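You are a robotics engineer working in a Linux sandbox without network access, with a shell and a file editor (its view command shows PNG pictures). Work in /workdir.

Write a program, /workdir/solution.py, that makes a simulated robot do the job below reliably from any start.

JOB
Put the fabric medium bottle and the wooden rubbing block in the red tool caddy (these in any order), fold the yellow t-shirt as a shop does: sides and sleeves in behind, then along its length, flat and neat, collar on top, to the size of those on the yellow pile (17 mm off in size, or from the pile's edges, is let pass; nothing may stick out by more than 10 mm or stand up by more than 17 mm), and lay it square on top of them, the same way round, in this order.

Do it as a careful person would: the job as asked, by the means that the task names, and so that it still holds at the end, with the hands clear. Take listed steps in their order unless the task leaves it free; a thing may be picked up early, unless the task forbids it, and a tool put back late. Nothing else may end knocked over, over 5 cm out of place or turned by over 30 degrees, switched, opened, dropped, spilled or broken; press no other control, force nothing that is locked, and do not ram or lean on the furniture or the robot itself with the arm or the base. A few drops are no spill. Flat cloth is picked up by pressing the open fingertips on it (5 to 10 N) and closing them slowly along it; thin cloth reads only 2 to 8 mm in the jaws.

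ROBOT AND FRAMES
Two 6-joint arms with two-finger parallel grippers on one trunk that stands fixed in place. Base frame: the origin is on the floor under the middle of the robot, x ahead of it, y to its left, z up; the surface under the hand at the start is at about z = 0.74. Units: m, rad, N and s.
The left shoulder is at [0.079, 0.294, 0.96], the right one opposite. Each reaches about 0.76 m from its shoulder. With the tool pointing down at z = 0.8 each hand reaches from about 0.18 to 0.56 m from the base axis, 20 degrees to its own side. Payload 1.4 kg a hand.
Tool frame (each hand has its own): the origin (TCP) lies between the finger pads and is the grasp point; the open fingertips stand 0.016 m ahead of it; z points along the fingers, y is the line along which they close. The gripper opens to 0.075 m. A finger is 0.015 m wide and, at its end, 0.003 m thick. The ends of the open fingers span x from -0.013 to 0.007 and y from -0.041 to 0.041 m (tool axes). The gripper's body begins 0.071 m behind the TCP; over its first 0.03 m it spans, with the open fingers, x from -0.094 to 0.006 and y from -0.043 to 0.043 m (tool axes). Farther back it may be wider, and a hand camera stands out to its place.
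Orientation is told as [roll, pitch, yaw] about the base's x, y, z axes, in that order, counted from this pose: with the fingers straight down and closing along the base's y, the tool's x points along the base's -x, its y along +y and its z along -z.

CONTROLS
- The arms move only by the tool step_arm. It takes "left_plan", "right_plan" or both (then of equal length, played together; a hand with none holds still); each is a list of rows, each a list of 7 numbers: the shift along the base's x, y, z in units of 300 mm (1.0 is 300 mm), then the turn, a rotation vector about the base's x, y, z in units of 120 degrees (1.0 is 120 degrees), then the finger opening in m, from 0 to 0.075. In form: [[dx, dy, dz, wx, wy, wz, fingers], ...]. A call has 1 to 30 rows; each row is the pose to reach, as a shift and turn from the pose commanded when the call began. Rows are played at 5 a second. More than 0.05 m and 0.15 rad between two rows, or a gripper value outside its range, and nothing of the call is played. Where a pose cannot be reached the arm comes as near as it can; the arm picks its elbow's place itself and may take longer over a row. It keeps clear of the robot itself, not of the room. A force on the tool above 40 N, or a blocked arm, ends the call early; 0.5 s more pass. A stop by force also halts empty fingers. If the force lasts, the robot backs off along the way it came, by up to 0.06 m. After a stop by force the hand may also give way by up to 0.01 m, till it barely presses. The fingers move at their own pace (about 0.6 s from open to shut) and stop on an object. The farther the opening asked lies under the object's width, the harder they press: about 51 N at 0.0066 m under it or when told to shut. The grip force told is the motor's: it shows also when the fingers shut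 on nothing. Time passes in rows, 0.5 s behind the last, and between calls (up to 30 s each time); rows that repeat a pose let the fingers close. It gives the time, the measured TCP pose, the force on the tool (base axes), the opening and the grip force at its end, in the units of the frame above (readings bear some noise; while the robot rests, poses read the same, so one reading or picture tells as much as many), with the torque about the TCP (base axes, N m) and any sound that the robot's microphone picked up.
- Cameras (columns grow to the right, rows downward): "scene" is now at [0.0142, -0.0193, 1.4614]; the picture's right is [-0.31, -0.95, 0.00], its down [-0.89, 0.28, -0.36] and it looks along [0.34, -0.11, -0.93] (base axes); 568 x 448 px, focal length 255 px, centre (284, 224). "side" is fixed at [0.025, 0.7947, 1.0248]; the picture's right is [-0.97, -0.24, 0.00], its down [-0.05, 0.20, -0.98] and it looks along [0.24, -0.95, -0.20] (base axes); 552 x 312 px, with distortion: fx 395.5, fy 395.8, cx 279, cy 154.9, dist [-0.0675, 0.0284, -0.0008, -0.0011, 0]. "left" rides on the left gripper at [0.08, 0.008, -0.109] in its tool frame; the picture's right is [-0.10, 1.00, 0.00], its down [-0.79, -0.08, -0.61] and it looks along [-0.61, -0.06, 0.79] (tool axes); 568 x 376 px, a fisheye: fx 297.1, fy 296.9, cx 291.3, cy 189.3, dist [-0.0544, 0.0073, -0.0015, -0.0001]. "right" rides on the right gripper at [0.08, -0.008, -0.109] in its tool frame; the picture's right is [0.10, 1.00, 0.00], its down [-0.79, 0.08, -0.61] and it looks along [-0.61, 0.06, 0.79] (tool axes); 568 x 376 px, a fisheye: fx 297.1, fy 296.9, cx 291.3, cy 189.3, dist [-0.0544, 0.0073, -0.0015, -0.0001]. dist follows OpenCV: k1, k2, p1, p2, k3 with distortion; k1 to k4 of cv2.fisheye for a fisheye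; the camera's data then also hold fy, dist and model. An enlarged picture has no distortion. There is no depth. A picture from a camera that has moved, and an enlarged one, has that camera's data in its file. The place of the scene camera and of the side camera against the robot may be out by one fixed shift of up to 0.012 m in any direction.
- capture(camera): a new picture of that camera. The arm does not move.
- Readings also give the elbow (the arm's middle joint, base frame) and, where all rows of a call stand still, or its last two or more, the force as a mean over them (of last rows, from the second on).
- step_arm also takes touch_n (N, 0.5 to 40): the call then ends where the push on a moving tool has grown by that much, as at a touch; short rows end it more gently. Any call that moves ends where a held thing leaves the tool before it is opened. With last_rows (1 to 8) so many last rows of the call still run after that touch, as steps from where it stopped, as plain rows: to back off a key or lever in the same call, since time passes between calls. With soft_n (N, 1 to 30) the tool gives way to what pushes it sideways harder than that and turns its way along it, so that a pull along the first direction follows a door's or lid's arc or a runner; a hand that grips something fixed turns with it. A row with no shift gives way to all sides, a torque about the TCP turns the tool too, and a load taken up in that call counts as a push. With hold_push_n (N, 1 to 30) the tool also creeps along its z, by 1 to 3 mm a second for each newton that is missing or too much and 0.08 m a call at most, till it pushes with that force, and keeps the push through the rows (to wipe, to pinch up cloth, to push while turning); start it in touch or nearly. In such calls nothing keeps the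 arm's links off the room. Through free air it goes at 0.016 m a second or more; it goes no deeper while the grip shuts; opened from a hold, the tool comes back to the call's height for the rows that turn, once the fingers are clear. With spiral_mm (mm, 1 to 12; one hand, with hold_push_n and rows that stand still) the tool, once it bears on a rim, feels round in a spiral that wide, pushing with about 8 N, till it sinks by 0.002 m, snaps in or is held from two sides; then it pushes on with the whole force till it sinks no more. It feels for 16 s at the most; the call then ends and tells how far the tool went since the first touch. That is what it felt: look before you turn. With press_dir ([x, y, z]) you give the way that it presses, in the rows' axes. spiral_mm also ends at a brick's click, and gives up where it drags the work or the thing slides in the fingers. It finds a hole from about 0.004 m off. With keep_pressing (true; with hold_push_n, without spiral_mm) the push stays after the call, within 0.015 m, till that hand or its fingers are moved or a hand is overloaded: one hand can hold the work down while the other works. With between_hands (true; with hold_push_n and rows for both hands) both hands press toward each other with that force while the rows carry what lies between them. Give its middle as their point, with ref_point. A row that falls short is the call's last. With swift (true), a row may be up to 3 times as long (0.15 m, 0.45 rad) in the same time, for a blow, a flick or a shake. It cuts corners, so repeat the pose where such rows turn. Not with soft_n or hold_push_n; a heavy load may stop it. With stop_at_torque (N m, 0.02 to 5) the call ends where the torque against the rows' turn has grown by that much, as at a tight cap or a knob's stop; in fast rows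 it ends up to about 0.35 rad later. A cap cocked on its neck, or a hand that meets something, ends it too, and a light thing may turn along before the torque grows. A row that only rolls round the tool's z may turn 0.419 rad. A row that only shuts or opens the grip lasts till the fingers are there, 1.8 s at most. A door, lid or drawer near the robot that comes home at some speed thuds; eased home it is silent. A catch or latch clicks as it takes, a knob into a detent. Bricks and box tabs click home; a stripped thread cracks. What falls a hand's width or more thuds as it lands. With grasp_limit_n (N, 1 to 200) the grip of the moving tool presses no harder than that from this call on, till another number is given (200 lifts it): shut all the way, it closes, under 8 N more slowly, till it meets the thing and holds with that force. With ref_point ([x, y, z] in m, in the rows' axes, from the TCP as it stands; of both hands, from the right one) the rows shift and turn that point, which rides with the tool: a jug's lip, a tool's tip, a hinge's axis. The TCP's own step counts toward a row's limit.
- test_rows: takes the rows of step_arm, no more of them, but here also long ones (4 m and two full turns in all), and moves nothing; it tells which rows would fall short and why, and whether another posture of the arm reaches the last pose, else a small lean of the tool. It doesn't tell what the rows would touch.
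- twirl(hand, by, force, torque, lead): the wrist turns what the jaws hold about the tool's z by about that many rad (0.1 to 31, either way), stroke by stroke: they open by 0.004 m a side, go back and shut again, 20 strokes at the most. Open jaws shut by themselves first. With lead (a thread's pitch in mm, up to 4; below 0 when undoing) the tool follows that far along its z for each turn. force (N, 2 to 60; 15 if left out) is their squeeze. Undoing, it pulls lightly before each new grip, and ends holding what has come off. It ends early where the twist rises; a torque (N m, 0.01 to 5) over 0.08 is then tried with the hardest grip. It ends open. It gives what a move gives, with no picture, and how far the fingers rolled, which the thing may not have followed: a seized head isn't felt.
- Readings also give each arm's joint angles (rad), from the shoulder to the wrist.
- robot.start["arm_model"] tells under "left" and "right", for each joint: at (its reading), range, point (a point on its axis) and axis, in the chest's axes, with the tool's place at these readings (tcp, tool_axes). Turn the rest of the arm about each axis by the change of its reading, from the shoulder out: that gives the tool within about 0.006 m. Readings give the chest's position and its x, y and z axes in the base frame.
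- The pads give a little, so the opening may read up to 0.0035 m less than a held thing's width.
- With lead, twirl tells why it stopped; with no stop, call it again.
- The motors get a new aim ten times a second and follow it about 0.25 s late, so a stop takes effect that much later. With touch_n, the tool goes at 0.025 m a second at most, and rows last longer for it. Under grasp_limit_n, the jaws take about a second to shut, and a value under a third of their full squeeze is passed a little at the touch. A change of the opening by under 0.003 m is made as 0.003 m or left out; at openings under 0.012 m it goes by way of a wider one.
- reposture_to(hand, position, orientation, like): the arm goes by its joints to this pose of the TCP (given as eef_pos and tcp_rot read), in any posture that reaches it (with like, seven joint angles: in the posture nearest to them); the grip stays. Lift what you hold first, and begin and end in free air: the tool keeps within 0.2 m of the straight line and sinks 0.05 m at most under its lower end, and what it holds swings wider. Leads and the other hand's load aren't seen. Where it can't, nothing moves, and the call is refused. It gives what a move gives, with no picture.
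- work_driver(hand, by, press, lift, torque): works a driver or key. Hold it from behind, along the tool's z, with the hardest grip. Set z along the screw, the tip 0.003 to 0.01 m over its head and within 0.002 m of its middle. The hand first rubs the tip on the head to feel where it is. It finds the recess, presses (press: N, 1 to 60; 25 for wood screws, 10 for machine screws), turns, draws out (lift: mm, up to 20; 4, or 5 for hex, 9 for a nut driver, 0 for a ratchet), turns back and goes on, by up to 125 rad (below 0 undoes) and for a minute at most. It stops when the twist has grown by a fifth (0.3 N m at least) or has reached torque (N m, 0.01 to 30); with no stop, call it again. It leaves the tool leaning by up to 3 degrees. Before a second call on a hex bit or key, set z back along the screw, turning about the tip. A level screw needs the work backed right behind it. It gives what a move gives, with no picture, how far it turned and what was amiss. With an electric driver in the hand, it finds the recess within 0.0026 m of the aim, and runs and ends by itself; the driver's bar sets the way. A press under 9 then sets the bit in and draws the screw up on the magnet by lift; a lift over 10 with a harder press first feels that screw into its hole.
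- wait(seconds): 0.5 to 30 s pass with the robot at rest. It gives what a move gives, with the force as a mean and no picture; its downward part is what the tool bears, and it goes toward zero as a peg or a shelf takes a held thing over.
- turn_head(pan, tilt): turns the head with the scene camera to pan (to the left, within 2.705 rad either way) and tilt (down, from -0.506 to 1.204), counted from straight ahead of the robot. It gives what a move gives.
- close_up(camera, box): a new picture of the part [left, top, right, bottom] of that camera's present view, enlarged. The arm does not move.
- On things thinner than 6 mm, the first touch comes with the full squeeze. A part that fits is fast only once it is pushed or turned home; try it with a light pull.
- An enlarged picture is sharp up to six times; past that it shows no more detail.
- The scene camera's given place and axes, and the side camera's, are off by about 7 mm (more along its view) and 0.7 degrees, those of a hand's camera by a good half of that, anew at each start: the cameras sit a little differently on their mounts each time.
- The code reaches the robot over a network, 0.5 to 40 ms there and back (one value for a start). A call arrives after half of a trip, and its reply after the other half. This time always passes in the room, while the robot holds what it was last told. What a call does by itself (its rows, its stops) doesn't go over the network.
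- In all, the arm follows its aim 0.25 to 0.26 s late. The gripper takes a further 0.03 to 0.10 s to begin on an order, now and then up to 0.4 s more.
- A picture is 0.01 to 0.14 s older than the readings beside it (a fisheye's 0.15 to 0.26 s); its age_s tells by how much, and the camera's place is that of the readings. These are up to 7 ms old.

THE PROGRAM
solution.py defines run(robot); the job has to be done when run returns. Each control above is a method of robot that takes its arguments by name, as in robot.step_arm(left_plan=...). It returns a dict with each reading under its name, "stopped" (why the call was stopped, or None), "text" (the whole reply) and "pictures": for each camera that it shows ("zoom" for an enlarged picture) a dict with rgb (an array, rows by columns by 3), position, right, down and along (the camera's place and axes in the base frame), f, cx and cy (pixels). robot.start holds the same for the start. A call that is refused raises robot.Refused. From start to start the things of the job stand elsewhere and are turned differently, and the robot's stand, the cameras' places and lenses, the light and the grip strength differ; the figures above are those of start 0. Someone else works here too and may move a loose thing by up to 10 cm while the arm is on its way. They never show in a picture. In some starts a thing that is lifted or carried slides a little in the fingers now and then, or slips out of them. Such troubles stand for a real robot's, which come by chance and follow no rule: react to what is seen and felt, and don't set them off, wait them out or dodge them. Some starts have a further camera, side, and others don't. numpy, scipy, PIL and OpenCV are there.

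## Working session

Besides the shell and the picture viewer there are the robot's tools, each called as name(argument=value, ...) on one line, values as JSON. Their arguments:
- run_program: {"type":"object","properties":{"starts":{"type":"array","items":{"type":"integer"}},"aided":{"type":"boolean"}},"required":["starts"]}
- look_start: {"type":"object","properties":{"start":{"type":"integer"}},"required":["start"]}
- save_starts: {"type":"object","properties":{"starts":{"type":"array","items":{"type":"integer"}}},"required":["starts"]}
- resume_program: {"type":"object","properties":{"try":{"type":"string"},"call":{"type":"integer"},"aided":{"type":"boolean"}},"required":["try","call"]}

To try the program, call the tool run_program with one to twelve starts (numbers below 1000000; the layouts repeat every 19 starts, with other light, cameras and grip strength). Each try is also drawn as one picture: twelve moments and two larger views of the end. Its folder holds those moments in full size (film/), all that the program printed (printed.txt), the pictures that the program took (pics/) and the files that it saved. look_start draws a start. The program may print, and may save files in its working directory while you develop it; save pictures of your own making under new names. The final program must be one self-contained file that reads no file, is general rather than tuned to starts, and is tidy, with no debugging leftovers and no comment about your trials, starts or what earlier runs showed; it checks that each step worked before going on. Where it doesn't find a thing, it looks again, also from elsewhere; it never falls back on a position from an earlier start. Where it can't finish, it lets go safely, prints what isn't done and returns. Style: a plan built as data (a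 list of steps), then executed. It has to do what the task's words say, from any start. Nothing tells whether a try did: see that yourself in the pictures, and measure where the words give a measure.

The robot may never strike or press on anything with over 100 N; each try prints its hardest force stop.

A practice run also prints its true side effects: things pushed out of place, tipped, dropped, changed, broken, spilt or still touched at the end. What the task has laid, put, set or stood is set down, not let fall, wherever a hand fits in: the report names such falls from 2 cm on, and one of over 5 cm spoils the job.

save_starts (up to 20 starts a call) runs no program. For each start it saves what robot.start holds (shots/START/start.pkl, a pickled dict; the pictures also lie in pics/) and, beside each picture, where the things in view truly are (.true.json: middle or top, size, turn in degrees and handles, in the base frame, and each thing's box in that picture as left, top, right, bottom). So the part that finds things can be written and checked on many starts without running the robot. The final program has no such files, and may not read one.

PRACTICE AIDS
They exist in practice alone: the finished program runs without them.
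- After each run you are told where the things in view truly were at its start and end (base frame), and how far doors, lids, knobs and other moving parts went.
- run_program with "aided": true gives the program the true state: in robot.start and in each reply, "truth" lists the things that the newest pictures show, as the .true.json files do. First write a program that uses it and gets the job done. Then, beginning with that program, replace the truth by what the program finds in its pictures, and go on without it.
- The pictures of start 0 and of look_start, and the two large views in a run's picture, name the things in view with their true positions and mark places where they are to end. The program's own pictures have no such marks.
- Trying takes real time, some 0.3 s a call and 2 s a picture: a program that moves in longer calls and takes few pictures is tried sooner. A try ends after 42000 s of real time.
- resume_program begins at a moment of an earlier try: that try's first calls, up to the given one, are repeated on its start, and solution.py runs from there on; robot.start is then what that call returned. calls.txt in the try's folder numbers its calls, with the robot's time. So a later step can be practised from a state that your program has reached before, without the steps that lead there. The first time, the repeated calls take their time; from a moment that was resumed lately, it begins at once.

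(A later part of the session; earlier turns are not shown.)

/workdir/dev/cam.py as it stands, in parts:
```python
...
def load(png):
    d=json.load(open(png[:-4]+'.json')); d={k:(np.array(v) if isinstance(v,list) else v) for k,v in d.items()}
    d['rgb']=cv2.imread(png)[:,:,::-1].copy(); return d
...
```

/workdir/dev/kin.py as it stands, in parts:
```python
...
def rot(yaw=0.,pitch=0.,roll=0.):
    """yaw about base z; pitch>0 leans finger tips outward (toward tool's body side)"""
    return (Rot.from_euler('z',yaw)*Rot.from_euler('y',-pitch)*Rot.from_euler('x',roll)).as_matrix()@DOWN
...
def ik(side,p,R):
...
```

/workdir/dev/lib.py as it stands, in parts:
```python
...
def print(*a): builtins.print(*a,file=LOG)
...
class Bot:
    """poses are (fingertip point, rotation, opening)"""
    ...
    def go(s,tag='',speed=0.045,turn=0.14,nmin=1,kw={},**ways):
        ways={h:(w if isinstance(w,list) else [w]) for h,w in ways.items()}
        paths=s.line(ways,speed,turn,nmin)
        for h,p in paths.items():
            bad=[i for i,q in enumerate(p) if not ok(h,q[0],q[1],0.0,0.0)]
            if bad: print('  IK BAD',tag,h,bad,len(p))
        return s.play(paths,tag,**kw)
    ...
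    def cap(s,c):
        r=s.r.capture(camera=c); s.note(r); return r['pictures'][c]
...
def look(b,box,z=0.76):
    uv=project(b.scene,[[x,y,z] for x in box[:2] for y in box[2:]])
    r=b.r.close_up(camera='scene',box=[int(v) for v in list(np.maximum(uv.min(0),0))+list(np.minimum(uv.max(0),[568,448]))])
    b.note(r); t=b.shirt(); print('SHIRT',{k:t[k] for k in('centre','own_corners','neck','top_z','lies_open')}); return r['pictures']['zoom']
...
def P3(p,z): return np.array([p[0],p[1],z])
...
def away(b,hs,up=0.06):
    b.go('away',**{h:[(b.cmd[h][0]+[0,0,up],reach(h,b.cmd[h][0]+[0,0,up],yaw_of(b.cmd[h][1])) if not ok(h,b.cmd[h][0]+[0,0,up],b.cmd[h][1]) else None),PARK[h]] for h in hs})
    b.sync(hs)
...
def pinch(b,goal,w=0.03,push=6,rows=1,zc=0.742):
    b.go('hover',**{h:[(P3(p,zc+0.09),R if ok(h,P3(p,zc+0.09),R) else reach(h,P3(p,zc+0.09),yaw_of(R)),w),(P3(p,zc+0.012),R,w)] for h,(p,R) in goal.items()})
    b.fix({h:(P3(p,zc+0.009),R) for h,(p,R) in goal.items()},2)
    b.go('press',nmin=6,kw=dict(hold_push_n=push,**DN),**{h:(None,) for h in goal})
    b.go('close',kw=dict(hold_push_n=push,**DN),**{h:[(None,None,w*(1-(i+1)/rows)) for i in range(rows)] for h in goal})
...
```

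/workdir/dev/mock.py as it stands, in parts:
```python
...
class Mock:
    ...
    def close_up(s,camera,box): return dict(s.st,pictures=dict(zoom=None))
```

```bash
cd /workdir && cat dev/kin.py dev/cam.py dev/mock.py dev/dry.py dev/grid.py dev/sheet.py; ls runs; ls runs/007_start10 runs/007_start10/pics; cat runs/007_start10/calls.txt; cat runs/007_start10/log.txt
```

```text
import numpy as np
from scipy.spatial.transform import Rotation as Rot
DOWN=np.diag([-1.,1.,-1.])
def rot(yaw=0.,pitch=0.,roll=0.):
    """yaw about base z; pitch>0 leans finger tips outward (toward tool's body side)"""
    return (Rot.from_euler('z',yaw)*Rot.from_euler('y',-pitch)*Rot.from_euler('x',roll)).as_matrix()@DOWN
LO=np.array([-2.583,-1.536,0.035,-1.536,0.035,-2.059]);HI=np.array([3.019,2.059,3.054,1.536,3.107,2.059])
def ik(side,p,R):
    s=1 if side=='left' else -1
    w=np.asarray(p)+R@np.array([-0.044,0,-0.1663])-np.array([0.06,0.3*s,0.96])
    az=np.arctan2(w[1],w[0]); r=np.hypot(w[0],w[1])-0.02
    M=Rot.from_euler('z',-az).as_matrix()@R@DOWN
    # M = Ry(a) Rx(b) Rz(c)
    a,b,c=Rot.from_matrix(M).as_euler('YXZ')
    r4=r+0.074*np.sin(a); z4=w[2]+0.074*np.cos(a)
    L1=0.264;L2=np.hypot(0.245,0.06);d=np.hypot(r4,z4)
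    slack=L1+L2-d
    ce=np.clip((d*d-L1*L1-L2*L2)/(2*L1*L2),-1,1);e=np.arccos(ce)
    q2=np.arctan2(r4,z4)-np.arctan2(L2*np.sin(e),L1+L2*np.cos(e))
    q3=e+np.arctan2(0.06,0.245)
    q4=a+np.pi-q2-q3
    q=np.array([-s*az,q2,q3,q4,np.pi/2+s*b,s*c])
    return q,slack,float(min((q-LO).min(),(HI-q).min()))
if __name__=='__main__':
    import pickle
    d=pickle.load(open('shots/0/start.pkl','rb'))
    for side in('left','right'):
        R=Rot.from_euler('xyz',d[side+'_tcp_rot']).as_matrix()@DOWN
        print(ik(side,d[side+'_eef_pos'],R),d[side+'_joint angles'])
    # reach map: max x for each y, for tool yaw/pitch
    print('right hand, z=0.756; x range per y')
    for yaw,pitch in [(0,0),(0,20),(0,35),(90,0),(90,25),(90,-25),(-90,0),(-90,25),(-90,-25),(180,0),(180,-30),(45,30),(30,35)]:
        out=[]
        for y in np.arange(-0.7,0.31,0.1):
            ok=[x for x in np.arange(0.15,0.85,0.005) if (lambda r:r[1]>0.008 and r[2]>0.03)(ik('right',[x,y,0.756],rot(np.radians(yaw),np.radians(pitch))))]
            out.append('%.2f-%.2f'%(min(ok),max(ok)) if ok else '    -    ')
        print('%4d %3d '%(yaw,pitch),' '.join(out))
    print('         ',' '.join('%9.1f'%y for y in np.arange(-0.7,0.31,0.1)))
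import numpy as np, cv2, json
def load(png):
    d=json.load(open(png[:-4]+'.json')); d={k:(np.array(v) if isinstance(v,list) else v) for k,v in d.items()}
    d['rgb']=cv2.imread(png)[:,:,::-1].copy(); return d
def project(c,P):
    Q=(np.asarray(P,float)-c['position'])@np.array([c['right'],c['down'],c['along']]).T
    x,y,z=Q[...,0],Q[...,1],Q[...,2]
    m=c.get('model')
    if m=='fisheye':
        r=np.hypot(x,y)+1e-12;t=np.arctan2(r,z);k=c['dist'];t2=t*t
        s=t*(1+t2*(k[0]+t2*(k[1]+t2*(k[2]+t2*k[3]))))/r; s=np.where(t<1.5,s,1e3/r);a,b=x*s,y*s
    else:
        z=np.maximum(z,1e-4);a,b=x/z,y/z
        if m=='radial':
            k=c['dist'];r2=a*a+b*b;g=1+k[0]*r2+k[1]*r2*r2
            a,b=a*g+2*k[2]*a*b+k[3]*(r2+2*a*a),b*g+k[2]*(r2+2*b*b)+2*k[3]*a*b
    return np.stack([c['cx']+c['f']*a,c['cy']+c.get('fy',c['f'])*b],-1)
def ortho(c,x0,x1,y0,y1,z=0.742,res=0.002):
    X,Y=np.meshgrid(np.arange(x1,x0,-res),np.arange(y1,y0,-res),indexing='ij')
    uv=project(c,np.stack([X,Y,np.full_like(X,z)],-1)).astype(np.float32)-0.5
    return cv2.remap(c['rgb'],uv[...,0],uv[...,1],cv2.INTER_LINEAR)
def grid(im,x1,y1,res,step=0.1):
    im=im.copy()
    for x in np.arange(np.floor(x1/step)*step,x1-im.shape[0]*res,-step):
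        r=int(round((x1-x)/res));im[r:r+1,::3]=255;cv2.putText(im,'%.2f'%x,(0,r-2),0,0.4,(255,255,255),1)
    for y in np.arange(np.floor(y1/step)*step,y1-im.shape[1]*res,-step):
        r=int(round((y1-y)/res));im[::3,r:r+1]=255;cv2.putText(im,'%.2f'%y,(r+2,10),0,0.4,(255,255,255),1)
    return im
import pickle,json,glob,numpy as np,sys,os
from scipy.spatial.transform import Rotation as Rot
sys.path.insert(0,'/workdir/dev')
from kin import ik,DOWN
class Mock:
    class Refused(Exception): pass
    def __init__(s,i):
        s.start=pickle.load(open(f'/workdir/shots/{i%19}/start.pkl','rb'))
        T={}
        for f in glob.glob(f'/workdir/shots/{i%19}/pics/*.true.json'):
            for t in json.load(open(f))['things']: T[t['name']]=t
        s.start['truth']=list(T.values()); s.st=dict(s.start); s.st.pop('truth'); s.t=0
    def step_arm(s,left_plan=None,right_plan=None,**kw):
        for h,pl in(('left',left_plan),('right',right_plan)):
            if pl is None: continue
            assert 1<=len(pl)<=30
            p0=np.array(s.st[h+'_eef_pos']);r0=Rot.from_euler('xyz',s.st[h+'_tcp_rot']);pp,rp=p0,r0
            for i,r in enumerate(pl):
                p=p0+np.array(r[:3])*0.3;R=Rot.from_rotvec(np.array(r[3:6])*np.radians(120))*r0
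                if np.linalg.norm(p-pp)>0.05 or (R*rp.inv()).magnitude()>0.15: print('ROW TOO LONG',h,i,np.linalg.norm(p-pp),(R*rp.inv()).magnitude())
                q,sl,m=ik(h,p,R.as_matrix()@DOWN)
                if sl<0.002 or m<0.01: print('UNREACH',s.t,h,i,np.round(p,3),np.round(q,2),round(sl,3))
                pp,rp=p,R
            if 'hold_push_n' in kw or 'touch_n' in kw: p[2]=max(p[2],0.757) if 'touch_n' in kw else 0.757
            s.st[h+'_eef_pos']=list(p);s.st[h+'_tcp_rot']=list(R.as_euler('xyz'));s.st[h+'_width']=max(r[6],0.004);n=len(pl)
        s.t+=n*0.2+0.5; s.st['clock']=round(s.t,1); s.st['text']='clock'
        return dict(s.st)
    def turn_head(s,**k): return dict(s.st)
    def capture(s,camera): return dict(s.st)
    def close_up(s,camera,box): return dict(s.st,pictures=dict(zoom=None))
import os,sys
os.makedirs('/tmp/dry',exist_ok=True);os.chdir('/tmp/dry');open('log.txt','w')
sys.path[:0]=['/workdir/dev','/workdir']
import lib,mock,solution,numpy as np
sp=lib.spin
def spin(b,pts,C1,**k):
    sp(b,pts,C1,**k)
    f=lambda u,v:[C1[0]+v,C1[1]-(u-0.225),0.742]
    b.T['yellow t-shirt']=dict(b.shirt(),own_corners=[f(0,.167),f(0,-.167),f(.346,-.252),f(.346,.252)],neck=f(.434,0))
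solution.spin=spin
sf=lib.side_fold
def side_fold(b,A,B,A1,B1,*a,**k):
    sf(b,A,B,A1,B1,*a,**k); t=b.shirt(); d=np.r_[A1-A-[0.012,0],0]
    b.T['yellow t-shirt']=dict(t,own_corners=(np.array(t['own_corners'])+d).tolist(),neck=(np.array(t['neck'])+d).tolist())
solution.side_fold=side_fold
for s in solution.EXP:
    solution.START=s; print('==',s); m=mock.Mock(s); solution.run(m); print(m.t)
os.system('grep -E "BAD|pitch|PITCH|UNREACH" log.txt | tr "\n" ";"')
import sys,glob,cv2,numpy as np,os
# usage: grid.py RUN kinds [W] [starts]
run=sys.argv[1]; kinds=sys.argv[2].split(','); W=int(sys.argv[3]) if len(sys.argv)>3 else 330
ds=sorted(d for r in run.split(',') for d in glob.glob('/workdir/runs/%s_*'%r))
if len(sys.argv)>4: ds=[d for d in ds if d.split('start')[-1] in sys.argv[4].split(',')]
H=int(W*0.79);rows=[]
for d in ds:
    fs=[f for f in sorted(glob.glob(d+'/pics/*.png')) if not os.path.basename(f).startswith('000') and any(k in os.path.basename(f) for k in kinds)]
    ims=[]
    for f in fs:
        im=cv2.imread(f);k=min(W/im.shape[1],H/im.shape[0]);im=cv2.resize(im,None,fx=k,fy=k,interpolation=cv2.INTER_AREA)
        o=np.zeros((H,W,3),np.uint8);o[:im.shape[0],:im.shape[1]]=im[:H,:W]
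        cv2.putText(o,os.path.basename(d)+' '+os.path.basename(f)[:-4],(3,12),0,0.4,(255,255,255),1);ims.append(o)
    rows.append(ims)
n=max(map(len,rows))
rows=[r+[np.zeros((H,W,3),np.uint8)]*(n-len(r)) for r in rows]
cv2.imwrite('/workdir/dev/t.png',np.vstack([np.hstack(r) for r in rows]) if n>=len(rows) or n*W>1100 else np.hstack([np.vstack(r) for r in rows]))
import sys,glob,cv2,numpy as np,os
run=sys.argv[1]; 
if not os.path.isdir(run): run=sorted(glob.glob('/workdir/runs/%s*'%run))[-1]
cols=int(sys.argv[2]) if len(sys.argv)>2 else 3
sel=sys.argv[3:]
fs=[f for f in sorted(glob.glob(run+'/pics/*.png')) if not os.path.basename(f).startswith('000')]
if sel: fs=[f for f in fs if any(s in os.path.basename(f) for s in sel)]
W=min(568,1700//cols);H=int(W*0.72)
ims=[]
for f in fs:
    im=cv2.imread(f);k=min(W/im.shape[1],H/im.shape[0]);im=cv2.resize(im,None,fx=k,fy=k,interpolation=cv2.INTER_AREA)
    o=np.zeros((H,W,3),np.uint8);o[:im.shape[0],:im.shape[1]]=im[:H,:W]
    cv2.putText(o,os.path.basename(f)[:-4],(3,15),0,0.5,(255,255,255),1);ims.append(o)
while len(ims)%cols: ims.append(ims[0]*0)
cv2.imwrite('/workdir/dev/t.png',np.vstack([np.hstack(ims[i:i+cols]) for i in range(0,len(ims),cols)]))
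print(len(fs))
002_start1
003_start0
004_start0
005_start0
005_start1
005_start2
005_start3
005_start4
005_start5
005_start6
005_start7
005_start8
005_start9
006_start0
006_start2
006_start21
006_start23
006_start4
006_start42
007_start0
007_start10
007_start2
007_start21
007_start23
007_start4
runs/007_start10:
calls.txt
film
film.png
log.txt
pics
printed.txt
solution.py

runs/007_start10/pics:
000_left.json
000_left.png
000_right.json
000_right.png
000_scene.json
000_scene.png
000_side.json
000_side.png
003_scene.json
003_scene.png
029_zoom.json
029_zoom.png
038_scene.json
038_scene.png
039_side.json
039_side.png
045_zoom.json
045_zoom.png
054_scene.json
054_scene.png
055_side.json
055_side.png
061_zoom.json
061_zoom.png
1 2.6 s step_arm
2 3.7 s turn_head
3 3.7 s capture
4 6.5 s step_arm
5 7.8 s step_arm
6 10.5 s step_arm
7 13.5 s step_arm
8 15.0 s step_arm
9 16.0 s step_arm
10 17.1 s step_arm
11 18.6 s step_arm
12 20.0 s step_arm
13 22.1 s step_arm
14 25.0 s step_arm
15 26.3 s step_arm
16 27.7 s step_arm
17 28.6 s step_arm
18 29.7 s step_arm
19 32.7 s step_arm
20 34.6 s step_arm
21 39.6 s step_arm
22 43.4 s step_arm
23 43.4 s close_up
24 47.2 s step_arm
25 47.9 s step_arm
26 48.6 s step_arm
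27 50.4 s step_arm
28 52.3 s step_arm
29 55.1 s step_arm
30 55.1 s capture
31 55.1 s capture
32 58.1 s step_arm
33 58.8 s step_arm
34 59.5 s step_arm
35 63.4 s step_arm
36 63.4 s close_up
37 67.4 s step_arm
38 68.1 s step_arm
39 68.8 s step_arm
40 70.6 s step_arm
41 81.5 s step_arm
42 84.3 s step_arm
43 84.3 s capture
44 84.3 s capture
45 86.9 s step_arm
46 88.1 s step_arm
47 88.8 s step_arm
48 92.6 s step_arm
49 92.6 s close_up
park t=2.6 rt=6 l p=[0.3743 0.4206 1.1143] e=[-6  1 -6] re=[-0.5  2.1  1.4] F=[3.2, 0.7, 2.8] w=0.075 g=0.1
park t=2.6 rt=6 r p=[ 0.4158 -0.3614  1.2115] e=[-4 -1 -8] re=[ 0.7  1.9 -1.1] F=[2.6, 0.1, 4.2] w=0.075 g=0.0
over t=6.5 rt=17 l p=[0.3369 0.01   0.8755] e=[ 6 -2  0] re=[-0.6 -1.9  0.3] F=[-4.5, 3.9, -1.5] w=0.075 g=0.0
in t=7.8 rt=20 l p=[0.328  0.017  0.7845] e=[-3  5  3] re=[0.9 0.2 0.3] F=[-1.6, -0.4, 2.3] w=0.075 g=0.0
grip t=10.5 rt=26 l p=[0.3304 0.0133 0.7827] e=[0 1 2] re=[ 0.1 -0.2  0.2] F=[0.6, -0.4, 4.0] w=0.0384 g=23.1
carry t=13.5 rt=37 l p=[0.3469 0.2226 0.799 ] e=[-4  3  2] re=[0.8 1.  0.3] F=[0.2, -0.5, 1.8] w=0.0384 g=21.6
set t=15.0 rt=43 l p=[0.3496 0.2211 0.7841] e=[-1  2  0] re=[0.6 0.4 0.1] F=[-5.1, 1.5, -0.2] w=0.0384 g=21.5
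    ["stopped in row 5 (left hand): the force on the tool changed by as much as was asked; the commanded pose now lies on the row's line, as far along as the tool got"]
open t=16.0 rt=46 l p=[0.3492 0.2215 0.7836] e=[-2  2  0] re=[0.6 0.3 0.2] F=[4.7, -1.0, -1.9] w=0.0564 g=0.1
up t=17.1 rt=49 l p=[0.3572 0.2192 0.876 ] e=[ 6  0 -4] re=[ 0.1 -1.3  0.1] F=[0.9, 0.0, -2.1] w=0.0564 g=0.0
over t=18.6 rt=52 l p=[0.4386 0.0115 0.8439] e=[ 6 -2  0] re=[-0.9 -1.9 -2. ] F=[-6.6, 4.6, -0.6] w=0.0624 g=0.2
in t=20.0 rt=62 l p=[0.4287 0.0096 0.7536] e=[-4 -4  5] re=[-1.3  1.  -0.3] F=[-1.1, 0.3, 0.4] w=0.0624 g=0.8
grip t=22.1 rt=85 l p=[0.4332 0.0116 0.7506] e=[ 0 -2  2] re=[-0.3  0.  -0.3] F=[-3.5, 1.0, 1.7] w=0.0336 g=21.8
carry t=25.0 rt=97 l p=[0.433  0.1956 0.7682] e=[-3  1  3] re=[0.3 0.8 0.6] F=[-0.7, 0.4, 1.8] w=0.0336 g=22.3
set t=26.3 rt=102 l p=[0.4369 0.1944 0.759 ] e=[ 1 -1  0] re=[ 0.1 -0.1  0.4] F=[6.8, -1.8, -2.7] w=0.0336 g=21.7
    ["stopped in row 4 (left hand): the force on the tool changed by as much as was asked; the commanded pose now lies on the row's line, as far along as the tool got"]
open t=27.7 rt=106 l p=[0.4372 0.1945 0.7586] e=[1 0 0] re=[ 0.  -0.1  0.5] F=[0.8, 1.0, 0.1] w=0.0555 g=0.1
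up t=28.6 rt=109 l p=[0.4435 0.1933 0.8439] e=[ 8 -2 -4] re=[-0.3 -1.6  0.4] F=[1.5, 0.1, -3.1] w=0.0555 g=0.0
lim t=29.7 rt=111 l p=[0.4373 0.1949 0.8466] e=[ 1  0 -1] re=[ 0.  -0.1  0.4] F=[5.2, -1.6, -1.9] w=0.0 g=43.6
hover t=32.7 rt=126 l p=[ 0.3184 -0.0864  0.7587] e=[-5  3  6] re=[ 0.7  0.9 -0.6] F=[-0.2, -0.4, 2.8] w=0.0 g=44.1
hover t=32.7 rt=126 r p=[ 0.563  -0.2997  0.7512] e=[-10   0  -2] re=[-0.3  1.8 -1.1] F=[-12.2, -0.7, 2.0] w=0.0 g=40.0
press t=34.6 rt=175 l p=[ 0.3208 -0.0909  0.7451] e=[-2 -1 -8] re=[-0.2  0.3 -0.5] F=[-1.4, 1.0, 7.9] w=0.0 g=43.8
press t=34.6 rt=175 r p=[ 0.5684 -0.3002  0.7418] e=[ -4   0 -11] re=[-0.4  0.7 -1. ] F=[-7.3, -0.5, 7.9] w=0.0 g=40.5
spin t=39.6 rt=313 l p=[ 0.5225 -0.0033  0.7468] e=[-8  7  8] re=[1.5 1.3 1.2] F=[3.2, -2.4, 9.6] w=0.0 g=44.2
spin t=39.6 rt=313 r p=[ 0.3256 -0.2587  0.743 ] e=[6 1 7] re=[ 1.1 -0.9  0.1] F=[4.1, -4.0, 12.1] w=0.0 g=40.1
away t=43.4 rt=338 l p=[0.3821 0.4239 1.1233] e=[2 4 3] re=[ 1.9 -0.4  0.2] F=[0.9, -0.3, -3.8] w=0.0 g=44.2
away t=43.4 rt=338 r p=[ 0.414  -0.3638  1.2173] e=[-6 -4 -3] re=[ 1.6  1.7 -2.3] F=[-3.2, 0.5, -3.5] w=0.0 g=39.5
SHIRT {'centre': [0.429, -0.157, 0.742], 'own_corners': [[0.57, 0.089, 0.742], [0.24, 0.052, 0.742], [0.192, -0.301, 0.741], [0.689, -0.231, 0.741]], 'neck': [0.453, -0.356, 0.742], 'top_z': 0.747, 'lies_open': 1.0}
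pitch left 0
pitch right 0
hover t=47.2 rt=347 l p=[0.3063 0.0468 0.756 ] e=[-7  1  2] re=[1.9 1.6 1.9] F=[-0.1, 0.0, 2.6] w=0.03 g=0.0
hover t=47.2 rt=347 r p=[ 0.3519 -0.3418  0.7612] e=[-5  4  7] re=[-1.1  0.3  1.8] F=[0.4, 0.0, 1.7] w=0.03 g=0.0
fix t=47.9 rt=356 l p=[0.3135 0.0455 0.747 ] e=[-7  0 -2] re=[1.9 1.7 1.9] F=[3.7, -3.7, -2.5] w=0.03 g=0.0
fix t=47.9 rt=356 r p=[ 0.3615 -0.3467  0.7496] e=[-1  2  6] re=[-1.6 -0.9  2. ] F=[-3.9, 1.6, 2.3] w=0.03 g=0.1
fix t=48.6 rt=372 l p=[0.3154 0.0434 0.7492] e=[-4 -3 -4] re=[1.3 1.3 1.8] F=[3.5, -4.1, -2.9] w=0.03 g=0.0
fix t=48.6 rt=372 r p=[ 0.3622 -0.3469  0.7501] e=[4 1 5] re=[-2.  -2.   1.9] F=[-1.2, 2.0, 0.3] w=0.03 g=0.0
press t=50.4 rt=413 l p=[0.3153 0.0433 0.7436] e=[-4 -3 -9] re=[1.2 1.2 1.8] F=[-2.1, 2.2, 12.5] w=0.03 g=0.0
press t=50.4 rt=413 r p=[ 0.3608 -0.3452  0.7439] e=[ 2  3 -1] re=[-0.8 -1.6  1.6] F=[0.1, -0.6, 10.7] w=0.03 g=0.0
close t=52.3 rt=477 l p=[0.3161 0.0439 0.7436] e=[-4 -2  6] re=[1.4 1.  1.6] F=[-4.1, 2.8, 8.7] w=0.0021 g=56.7
close t=52.3 rt=477 r p=[ 0.3637 -0.344   0.7438] e=[5 4 6] re=[-0.6 -2.2  1.4] F=[2.3, -1.3, 7.9] w=0.0024 g=56.5
lift t=55.1 rt=553 l p=[0.475  0.0434 0.9392] e=[-5 -8 -3] re=[-1.1  1.8  1.9] F=[1.5, -1.6, -3.7] w=0.0021 g=57.2
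lift t=55.1 rt=553 r p=[ 0.478  -0.3478  0.9398] e=[-2  3 -2] re=[-1.9 -0.   1.2] F=[0.4, -0.9, -3.4] w=0.0021 g=57.0
lay t=58.1 rt=628 l p=[0.2929 0.0463 0.7531] e=[ 3 -5  3] re=[ 0.5 -1.1  1.4] F=[-3.1, 4.2, 1.2] w=0.0018 g=56.6
lay t=58.1 rt=628 r p=[ 0.3003 -0.346   0.754 ] e=[10  5  4] re=[-0.6 -3.3  1. ] F=[-2.5, 0.8, 1.0] w=0.0021 g=57.4
open t=58.8 rt=648 l p=[0.281  0.0485 0.7508] e=[-1 -3  1] re=[1.  0.8 0.9] F=[4.2, -4.1, -2.9] w=0.0219 g=0.1
open t=58.8 rt=648 r p=[ 0.2873 -0.3464  0.7523] e=[5 4 2] re=[-0.8 -1.6  1. ] F=[3.9, -0.5, -3.7] w=0.0222 g=0.2
off t=59.5 rt=664 l p=[0.2743 0.0459 0.7787] e=[ 0 -5 -1] re=[0.4 0.4 0.8] F=[0.9, -0.4, -2.6] w=0.0219 g=0.0
off t=59.5 rt=664 r p=[ 0.2835 -0.3479  0.7809] e=[10  3  1] re=[-1.4 -2.7  1. ] F=[0.0, 1.4, -2.6] w=0.0222 g=0.1
away t=63.4 rt=675 l p=[0.3744 0.4165 1.1176] e=[-6 -3 -2] re=[-1.2  1.7 -0.1] F=[-1.5, -1.8, -2.7] w=0.0219 g=0.1
away t=63.4 rt=675 r p=[ 0.4204 -0.3587  1.2175] e=[ 0  1 -2] re=[-0.1 -0.1  0.7] F=[-2.8, 1.4, -4.7] w=0.0222 g=0.2
SHIRT {'centre': [0.407, -0.165, 0.744], 'own_corners': [[0.546, 0.067, 0.742], [0.33, 0.063, 0.741], [0.429, -0.273, 0.741], [0.629, -0.28, 0.742]], 'neck': [0.375, -0.365, 0.742], 'top_z': 0.761, 'lies_open': 0.81}
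pitch left 0
pitch right 0
hover t=67.4 rt=686 l p=[0.4697 0.0546 0.7614] e=[-3  1  7] re=[-0.6  1.6  1.2] F=[-1.5, 0.8, 1.4] w=0.03 g=0.0
hover t=67.4 rt=686 r p=[ 0.4667 -0.339   0.762 ] e=[-2  1  8] re=[-1.4  0.4  1.6] F=[-0.5, -0.4, 2.5] w=0.0303 g=0.0
fix t=68.1 rt=694 l p=[0.4755 0.0518 0.751 ] e=[-1 -1  7] re=[-1.3  1.3  1.4] F=[-1.2, 1.0, 3.1] w=0.03 g=0.1
fix t=68.1 rt=694 r p=[ 0.4718 -0.3418  0.7496] e=[0 0 7] re=[-1.7 -0.5  1.6] F=[-0.3, -0.7, 1.8] w=0.0303 g=0.1
fix t=68.8 rt=712 l p=[0.476  0.052  0.7494] e=[ 3 -3  6] re=[-1.6  0.8  1.3] F=[-4.1, 3.1, 2.2] w=0.03 g=0.1
fix t=68.8 rt=712 r p=[ 0.4733 -0.3406  0.7506] e=[ 5 -1  6] re=[-1.8 -1.4  1.7] F=[-7.4, 1.5, 2.7] w=0.0303 g=0.2
press t=70.6 rt=756 l p=[0.4763 0.0546 0.7433] e=[3 0 0] re=[-0.7  0.3  1.3] F=[2.7, -2.6, 9.8] w=0.03 g=0.1
press t=70.6 rt=756 r p=[ 0.4714 -0.3387  0.7439] e=[ 3  1 -1] re=[-1.1 -0.9  1.5] F=[-3.7, -0.4, 10.8] w=0.03 g=0.1
close t=81.5 rt=1047 l p=[0.478  0.0549 0.7434] e=[5 0 6] re=[-0.3 -0.   1. ] F=[-3.5, 0.7, 8.7] w=0.0039 g=17.7
close t=81.5 rt=1047 r p=[ 0.4747 -0.3378  0.7439] e=[6 2 6] re=[-0.8 -1.7  1.2] F=[2.8, -2.9, 9.6] w=0.0036 g=19.3
lift t=84.3 rt=1114 l p=[0.3063 0.0555 0.9136] e=[ 6 -4 -3] re=[-1.6  0.   0.1] F=[5.0, -4.7, 0.2] w=0.0039 g=18.1
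lift t=84.3 rt=1114 r p=[ 0.3035 -0.3412  0.9172] e=[7 1 0] re=[-0.8 -1.7  0.3] F=[3.8, -0.2, 1.0] w=0.0036 g=18.0
lay t=86.9 rt=1198 l p=[0.4708 0.0554 0.7506] e=[ 6 -2  1] re=[-1.5 -0.3  1.5] F=[-8.0, 4.5, 1.1] w=0.0039 g=17.9
lay t=86.9 rt=1198 r p=[ 0.4615 -0.3404  0.7519] e=[0 4 2] re=[-0.5 -0.8  1.5] F=[-4.8, 2.0, 2.4] w=0.0036 g=18.9
open t=88.1 rt=1229 l p=[0.4756 0.0574 0.7492] e=[ 3  0 -1] re=[-0.9  0.5  1.2] F=[4.4, -3.4, 0.7] w=0.0219 g=0.0
open t=88.1 rt=1229 r p=[ 0.4729 -0.3419  0.7518] e=[4 2 2] re=[-0.7 -1.2  1.5] F=[-8.0, 0.8, 1.8] w=0.0216 g=0.0
off t=88.8 rt=1247 l p=[0.49   0.052  0.7805] e=[ 9 -6  1] re=[-2.  -1.2  1.2] F=[-9.4, 6.2, 1.2] w=0.0219 g=0.2
off t=88.8 rt=1247 r p=[ 0.4837 -0.3428  0.7774] e=[ 7  2 -3] re=[-0.8 -1.7  1.4] F=[1.4, -0.4, -3.5] w=0.0216 g=0.0
away t=92.6 rt=1258 l p=[0.3802 0.4219 1.1136] e=[ 0  2 -6] re=[ 0.2  0.1 -0.1] F=[0.0, -0.3, -2.8] w=0.0219 g=0.1
away t=92.6 rt=1258 r p=[ 0.4209 -0.3614  1.2138] e=[ 1 -1 -6] re=[ 0.2  0.  -0.6] F=[-1.0, 0.1, -2.1] w=0.0216 g=0.1
SHIRT {'centre': [0.38, -0.164, 0.747], 'own_corners': [[0.423, 0.066, 0.742], [0.342, 0.062, 0.741], [0.431, -0.273, 0.741], [0.33, -0.275, 0.746]], 'neck': [0.373, -0.363, 0.742], 'top_z': 0.762, 'lies_open': 0.54}
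```

View /workdir/runs/007_start10/film.png

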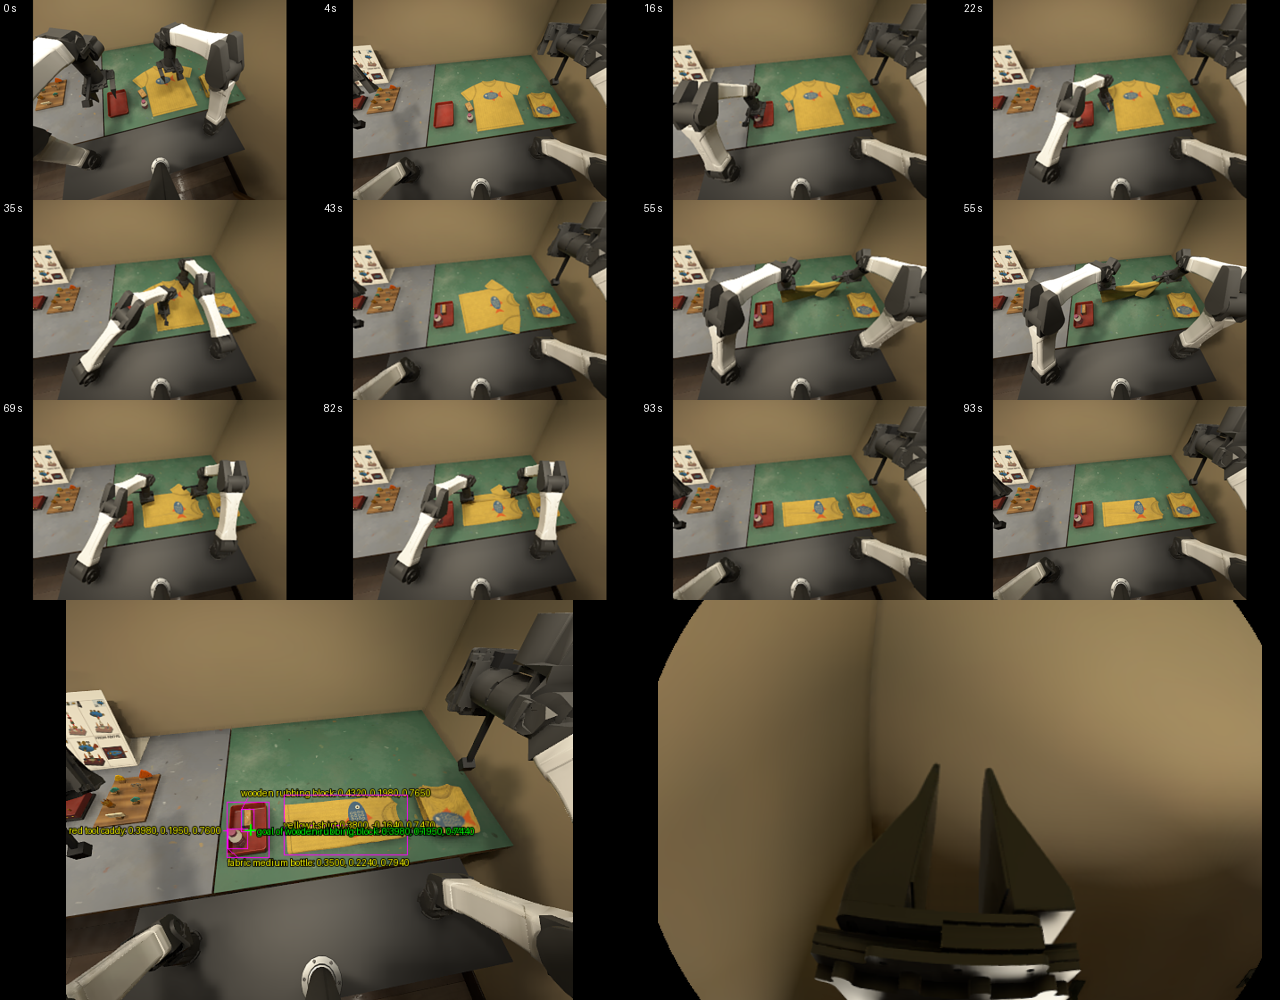

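View /workdir/start0/pics/000_scene.png

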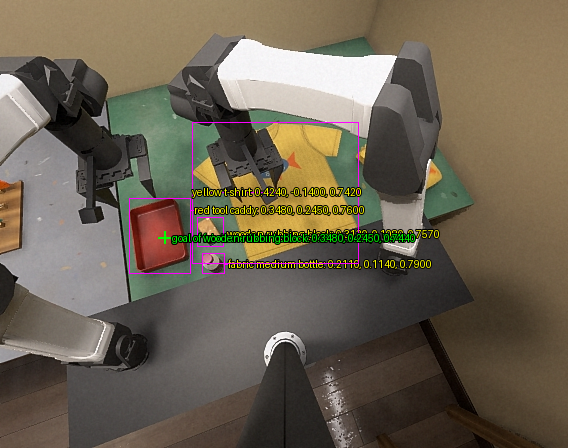

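```bash
cd /workdir && python3 - <<'E'
import json,glob
for f in sorted(glob.glob('shots/0/pics/*.true.json'))[:4]:
    d=json.load(open(f)); print(f, [k for k in d])
    if 'scene' in f:
        for t in d['things']: print(t)
E
python3 - <<'E'
import sys; sys.path.insert(0,'/workdir/dev')
import json,glob,numpy as np
for i in range(19):
    T={}
    for f in glob.glob(f'/workdir/shots/{i}/pics/*.true.json'):
        for t in json.load(open(f))['things']:
            n=t['name']
            if 'folded' in n: n='pile' if t['centre'][2]>0.76 else 'pile0'
            T[n]=t
    sh=T.get('yellow t-shirt'); p=T.get('pile')
    print(i,'x0',sh['own_corners'][0][0],'yc',sh['centre'][1],'pile',p and (p['centre'],p.get('yaw')), 'side' , len(glob.glob(f'/workdir/shots/{i}/pics/*side.png')))
E
```

```text
shots/0/pics/000_left.true.json ['time_s', 'things']
shots/0/pics/000_right.true.json ['time_s', 'things']
shots/0/pics/000_scene.true.json ['time_s', 'things']
{'name': 'fabric medium bottle', 'centre': [0.211, 0.114, 0.79], 'size': [0.04, 0.04, 0.1], 'yaw': -95.0, 'tilt': 0, 'foot_top_z': [0.74, 0.84], 'box': [202, 253, 224, 273]}
{'name': 'tool caddy', 'top': [0.348, 0.245, 0.744], 'size': [0.124, 0.184], 'yaw': -90.0}
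{'name': 'wooden rubbing block', 'centre': [0.313, 0.108, 0.757], 'size': [0.042, 0.07, 0.034], 'yaw': -74.0, 'tilt': 0, 'foot_top_z': [0.74, 0.774], 'box': [197, 217, 223, 246]}
{'name': 'yellow t-shirt', 'centre': [0.424, -0.14, 0.742], 'corners': [[0.193, 0.027, 0.742], [0.193, -0.306, 0.742], [0.539, -0.392, 0.743], [0.539, 0.112, 0.743]], 'top_z': 0.748, 'own_corners': [[0.193, 0.027, 0.742], [0.193, -0.306, 0.742], [0.539, -0.392, 0.743], [0.539, 0.112, 0.743]], 'lies_open': 1.0, 'neck': [0.627, -0.14, 0.742], 'box': [192, 122, 358, 263]}
{'name': 'red tool caddy', 'centre': [0.348, 0.245, 0.76], 'size': [0.13, 0.19, 0.04], 'yaw': -90.0, 'tilt': 0, 'foot_top_z': [0.74, 0.78], 'box': [129, 198, 190, 273]}
shots/0/pics/000_side.true.json ['time_s', 'things']
0 x0 0.193 yc -0.14 pile None side 1
1 x0 0.243 yc -0.19 pile None side 1
2 x0 0.293 yc -0.29 pile None side 1
3 x0 0.193 yc -0.19 pile ([0.321, -0.572, 0.771], -76.0) side 1
4 x0 0.343 yc -0.14 pile None side 1
5 x0 0.193 yc -0.19 pile ([0.379, -0.571, 0.771], -94.0) side 1
6 x0 0.243 yc -0.14 pile None side 1
7 x0 0.293 yc -0.19 pile None side 1
8 x0 0.293 yc -0.24 pile None side 1
9 x0 0.343 yc -0.19 pile None side 1
10 x0 0.243 yc -0.19 pile ([0.368, -0.542, 0.771], -95.0) side 1
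11 x0 0.243 yc -0.24 pile None side 1
12 x0 0.193 yc -0.24 pile None side 1
13 x0 0.343 yc -0.14 pile None side 1
14 x0 0.293 yc -0.29 pile None side 1
15 x0 0.243 yc -0.24 pile None side 1
16 x0 0.293 yc -0.14 pile None side 1
17 x0 0.193 yc -0.24 pile None side 1
18 x0 0.193 yc -0.09 pile None side 1
```

```bash
cd /workdir/dev && python3 - <<'E'
from kin import *
D=np.radians
TIP=np.array([-0.003,0,0.016])
def ok(h,p,R,slack=0.012,marg=0.05):
    q,s,m=ik(h,np.asarray(p)-R@TIP,R); return s>slack and m>marg
L=sorted({(.193,-.14),(.243,-.19),(.293,-.29),(.193,-.19),(.343,-.14),(.243,-.14),(.293,-.19),(.293,-.24),(.343,-.19),(.243,-.24),(.193,-.24),(.293,-.14),(.193,-.09)})
for x0,yc in L:
    A=[x0+.014,yc+.094,.742];B=[x0+.408,yc+.094,.742]
    def best(h,p,yaws):
        o=[]
        for y in yaws:
            ps=[t for t in range(-40,61) if ok(h,p,rot(D(y),D(t)))]
            o.append('%d:%s'%(y,(min(ps),max(ps)) if ps else '-'))
        return ' '.join(o)
    print(x0,yc,'L',best('left',A,(0,-30,-60,-180)),' R',best('right',B,(0,20)))
print('high poses')
for h,y in(('left',.05),('right',-.35),('left',-.05),('right',-.45)):
  for z in(.95,1.0,1.05,1.1):
    print(h,y,z,[ (x,[ (lambda rs:(min(rs),max(rs)) if rs else None)([r for r in range(-80,81,5) if ok(h,[x,y,z],Rot.from_euler('y',D(-r)).as_matrix()@rot(D(-90)))])][0]) for x in(.25,.3,.35,.4,.5)])
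E
```

```text
0.193 -0.24 L 0:(-20, 60) -30:(-6, 60) -60:(-3, 60) -180:(-40, 25)  R 0:(19, 60) 20:(18, 60)
0.193 -0.19 L 0:(-38, 60) -30:(-19, 60) -60:(-14, 60) -180:(-40, 20)  R 0:(23, 60) 20:(22, 60)
0.193 -0.14 L 0:(-40, 60) -30:(-29, 60) -60:(-24, 60) -180:(-40, 15)  R 0:(28, 60) 20:(26, 60)
0.193 -0.09 L 0:(-40, 60) -30:(-37, 60) -60:(-32, 57) -180:(-40, 9)  R 0:(35, 60) 20:(32, 60)
0.243 -0.24 L 0:(-8, 60) -30:(0, 60) -60:(2, 60) -180:(-40, 14)  R 0:(30, 60) 20:(29, 60)
0.243 -0.19 L 0:(-25, 60) -30:(-12, 60) -60:(-9, 60) -180:(-40, 8)  R 0:(34, 60) 20:(33, 60)
0.243 -0.14 L 0:(-36, 60) -30:(-23, 60) -60:(-19, 60) -180:(-40, 1)  R 0:(40, 60) 20:(37, 60)
0.293 -0.29 L 0:(26, 60) -30:(18, 60) -60:(17, 60) -180:(-40, -9)  R 0:(39, 60) 20:(39, 60)
0.293 -0.24 L 0:(4, 60) -30:(6, 60) -60:(7, 60) -180:(-40, 0)  R 0:(42, 60) 20:(41, 60)
0.293 -0.19 L 0:(-12, 60) -30:(-4, 60) -60:(-3, 60) -180:(-40, -7)  R 0:(47, 60) 20:(45, 60)
0.293 -0.14 L 0:(-25, 60) -30:(-15, 60) -60:(-13, 60) -180:(-40, -17)  R 0:(53, 60) 20:(49, 60)
0.343 -0.19 L 0:(0, 60) -30:(3, 60) -60:(3, 60) -180:-  R 0:- 20:(60, 60)
0.343 -0.14 L 0:(-12, 60) -30:(-6, 60) -60:(-6, 60) -180:-  R 0:- 20:-
high poses
left 0.05 0.95 [(0.25, (-10, 80)), (0.3, (-5, 80)), (0.35, (0, 80)), (0.4, (5, 80)), (0.5, (20, 80))]
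left 0.05 1.0 [(0.25, (5, 80)), (0.3, (5, 80)), (0.35, (10, 80)), (0.4, (15, 80)), (0.5, (25, 80))]
left 0.05 1.05 [(0.25, (20, 80)), (0.3, (20, 80)), (0.35, (20, 80)), (0.4, (25, 80)), (0.5, (35, 80))]
left 0.05 1.1 [(0.25, (45, 80)), (0.3, (35, 80)), (0.35, (35, 80)), (0.4, (35, 80)), (0.5, (45, 80))]
right -0.35 0.95 [(0.25, (-15, 75)), (0.3, (-10, 65)), (0.35, (-10, 70)), (0.4, (-5, 80)), (0.5, (5, 80))]
right -0.35 1.0 [(0.25, (0, 80)), (0.3, (0, 75)), (0.35, (0, 80)), (0.4, (5, 80)), (0.5, (10, 80))]
right -0.35 1.05 [(0.25, (20, 80)), (0.3, (15, 80)), (0.35, (10, 80)), (0.4, (15, 80)), (0.5, (20, 80))]
right -0.35 1.1 [(0.25, (35, 80)), (0.3, (25, 80)), (0.35, (25, 80)), (0.4, (25, 80)), (0.5, (25, 80))]
left -0.05 0.95 [(0.25, (5, 80)), (0.3, (10, 80)), (0.35, (15, 80)), (0.4, (20, 80)), (0.5, (40, 80))]
left -0.05 1.0 [(0.25, (20, 80)), (0.3, (20, 80)), (0.35, (25, 80)), (0.4, (30, 80)), (0.5, (45, 80))]
left -0.05 1.05 [(0.25, (40, 80)), (0.3, (35, 80)), (0.35, (35, 80)), (0.4, (40, 80)), (0.5, (55, 80))]
left -0.05 1.1 [(0.25, (60, 80)), (0.3, (50, 80)), (0.35, (50, 80)), (0.4, (50, 80)), (0.5, (60, 80))]
right -0.45 0.95 [(0.25, (-15, 80)), (0.3, (-10, 80)), (0.35, (-5, 80)), (0.4, (0, 80)), (0.5, (10, 80))]
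right -0.45 1.0 [(0.25, (0, 80)), (0.3, (0, 80)), (0.35, (5, 80)), (0.4, (5, 80)), (0.5, (15, 80))]
right -0.45 1.05 [(0.25, (15, 80)), (0.3, (15, 80)), (0.35, (15, 80)), (0.4, (15, 80)), (0.5, (25, 80))]
right -0.45 1.1 [(0.25, (35, 80)), (0.3, (30, 80)), (0.35, (25, 80)), (0.4, (25, 80)), (0.5, (30, 80))]
```

View /workdir/runs/007_start10/pics/061_zoom.png

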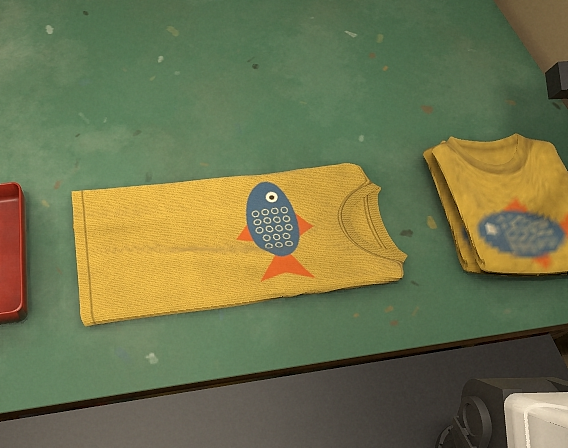

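View /workdir/runs/007_start10/pics/055_side.png

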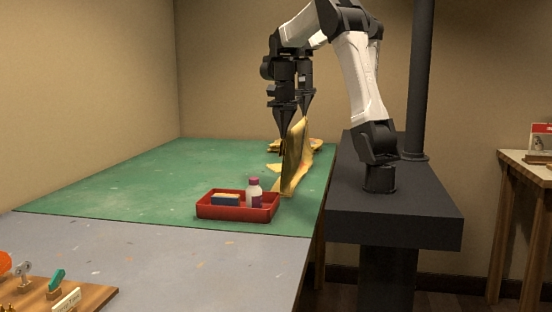

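```bash
cd /workdir && cat > solution.py <<'E'
import sys; sys.path.insert(0,'/workdir/dev')
from lib import *
from lib import print
def run(robot):
    b=Bot(robot); b.scene=b.cap('scene')
    box=[0.2,0.7,-0.7,0.15]
    h='right'
    P=np.array([0.383,-0.160])
    pinch(b,{h:(P,rot(0))},w=0.045,push=8,rows=1)
    b.go('squeeze',right=(None,None,0.0))
    b.go('lift',speed=0.025,right=[(P3(P,0.86),rot(0))])
    b.cap('side')
    b.go('lift',speed=0.025,right=[(P3(P,0.99),rot(0,D(10)))])
    b.cap('side'); look(b,[0.25,0.6,-0.4,0.1],0.85)
    Q=np.array([0.53,-0.2])
    R=lambda t:Rot.from_euler('y',-D(t)).as_matrix()@rot(D(90))
    b.go('turn',speed=0.025,turn=0.1,right=[(P3(Q,0.985),R(25))])
    b.r.close_up(camera='side',box=[180,60,360,230])
    b.go('lay',speed=0.025,right=[(P3(Q-[0.06,0],0.90),R(15)),(P3(Q-[0.19,0],0.79),R(20))])
    b.r.close_up(camera='side',box=[180,60,360,230])
    b.go('lay',speed=0.025,right=[(P3(Q-[0.24,0],0.755),R(20))])
    b.go('open',right=(b.cmd[h][0]+[-0.008,0,0],None,0.03))
    b.go('off',right=(b.cmd[h][0]+[-0.008,0,0.03],))
    away(b,[h],0.04)
    look(b,[0.22,0.6,-0.4,0.0])
    b.r.close_up(camera='side',box=[220,120,340,210])
E
```

```text
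(no output)
```

resume_program(try="007_start10", call=49, aided=true)

```text
start 10: the program ran to its end; ended at 122 s after 22 calls; force stops 0; side effects: none; picture: runs/008_start10/film.png
truly, at the start (base frame, m): fabric medium bottle middle [0.328, 0.014, 0.79], turned -85.0 degrees; tool caddy top [0.398, 0.195, 0.744], turned -90.0 degrees; wooden rubbing block middle [0.43, 0.013, 0.757], turned -71.0 degrees; yellow t-shirt middle [0.474, -0.19, 0.742], its own corners (two of the hem, then the upper outer ends) [[0.243, -0.023, 0.742], [0.243, -0.356, 0.742], [0.589, -0.442, 0.743], [0.589, 0.062, 0.743]], the middle of its top edge [0.677, -0.19, 0.742], 100% lying open; red tool caddy middle [0.398, 0.195, 0.76], turned -90.0 degrees; folded yellow t-shirt middle [0.368, -0.542, 0.771], turned -95.0 degrees; folded yellow t-shirt middle [0.378, -0.544, 0.75], turned -98.0 degrees
truly, at the end (base frame, m): fabric medium bottle middle [0.35, 0.224, 0.794], turned -62.0 degrees; tool caddy top [0.398, 0.195, 0.744], turned -90.0 degrees; wooden rubbing block middle [0.432, 0.198, 0.765], turned -65.0 degrees; yellow t-shirt middle [0.404, -0.211, 0.758], its own corners (two of the hem, then the upper outer ends) [[0.508, -0.127, 0.75], [0.409, -0.22, 0.741], [0.47, -0.227, 0.741], [0.496, -0.154, 0.747]], the middle of its top edge [0.476, -0.233, 0.77], 26% lying open; red tool caddy middle [0.398, 0.195, 0.76], turned -90.0 degrees
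```

```bash
cd /workdir && cat runs/008_start10/log.txt | cut -c1-170; python3 dev/sheet.py 008 3
```

```text
hover t=95.6 rt=8 r p=[ 0.3805 -0.1608  0.7636] e=[-2 -1 10] re=[ 0.6 -0.2  1.9] F=[-0.6, -0.7, 1.7] w=0.0447 g=0.0
fix t=96.3 rt=16 r p=[ 0.3843 -0.1573  0.749 ] e=[-1  2  8] re=[ 1.2 -0.8  2. ] F=[-4.5, -3.5, 1.9] w=0.0447 g=0.0
fix t=97.1 rt=31 r p=[ 0.386  -0.1576  0.7494] e=[2 4 6] re=[ 1.8 -1.6  1.6] F=[-3.1, -2.0, 1.2] w=0.0447 g=0.1
press t=98.8 rt=67 r p=[ 0.3853 -0.158   0.7414] e=[ 1  4 -2] re=[ 1.6 -1.2  1.7] F=[-2.6, -1.3, 14.1] w=0.0447 g=0.0
close t=104.3 rt=170 r p=[ 0.3823 -0.1641  0.7417] e=[-2 -2  6] re=[ 0.  -0.4  1.7] F=[-2.5, -1.4, 11.1] w=0.0039 g=20.2
squeeze t=105.0 rt=188 r p=[ 0.3823 -0.1641  0.7417] e=[-2 -2  6] re=[ 0.  -0.4  1.7] F=[-2.7, -2.1, 11.2] w=0.0039 g=19.5
lift t=106.6 rt=214 r p=[ 0.3887 -0.1571  0.8567] e=[ 6  3 -3] re=[ 1.2 -2.2  0.8] F=[1.2, -0.7, -2.7] w=0.0036 g=19.1
lift t=108.3 rt=244 r p=[ 0.3875 -0.1548  0.9881] e=[ 5  5 -2] re=[ 1.6 -1.4  2. ] F=[1.5, 0.5, -3.3] w=0.0036 g=18.7
SHIRT {'centre': [0.396, -0.165, 0.865], 'own_corners': [[0.472, -0.172, 0.76], [0.374, -0.108, 0.742], [0.387, -0.154, 0.741], [0.436, -0.165, 0.774]], 'neck': [0.388, -
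turn t=112.1 rt=309 r p=[ 0.5263 -0.1989  0.9858] e=[-4  1  1] re=[ 0.9  1.9 -0.1] F=[0.6, 1.0, 1.4] w=0.0036 g=18.5
lay t=115.1 rt=362 r p=[ 0.3357 -0.1994  0.7886] e=[-4  1 -1] re=[0.  3.3 2.4] F=[4.4, 2.1, -2.5] w=0.0036 g=18.2
lay t=116.2 rt=383 r p=[ 0.2882 -0.1993  0.7568] e=[-2  1  2] re=[0.4 2.2 2.5] F=[1.4, -0.5, 2.2] w=0.0036 g=17.7
open t=117.5 rt=400 r p=[ 0.2809 -0.1979  0.7551] e=[-1  2  0] re=[0.6 2.1 2.4] F=[3.6, 1.6, -1.9] w=0.0294 g=0.0
off t=118.2 rt=411 r p=[ 0.2795 -0.1921  0.7852] e=[5 8 0] re=[2.2 0.5 2.6] F=[-0.1, -2.1, -2.7] w=0.0294 g=0.1
away t=121.7 rt=422 r p=[ 0.4201 -0.3549  1.2173] e=[ 0  5 -3] re=[-2.6 -0.2  2.8] F=[-2.0, 1.5, -4.1] w=0.0294 g=0.1
SHIRT {'centre': [0.404, -0.211, 0.758], 'own_corners': [[0.508, -0.127, 0.75], [0.409, -0.22, 0.741], [0.47, -0.227, 0.741], [0.496, -0.154, 0.747]], 'neck': [0.476, -0.
9
```

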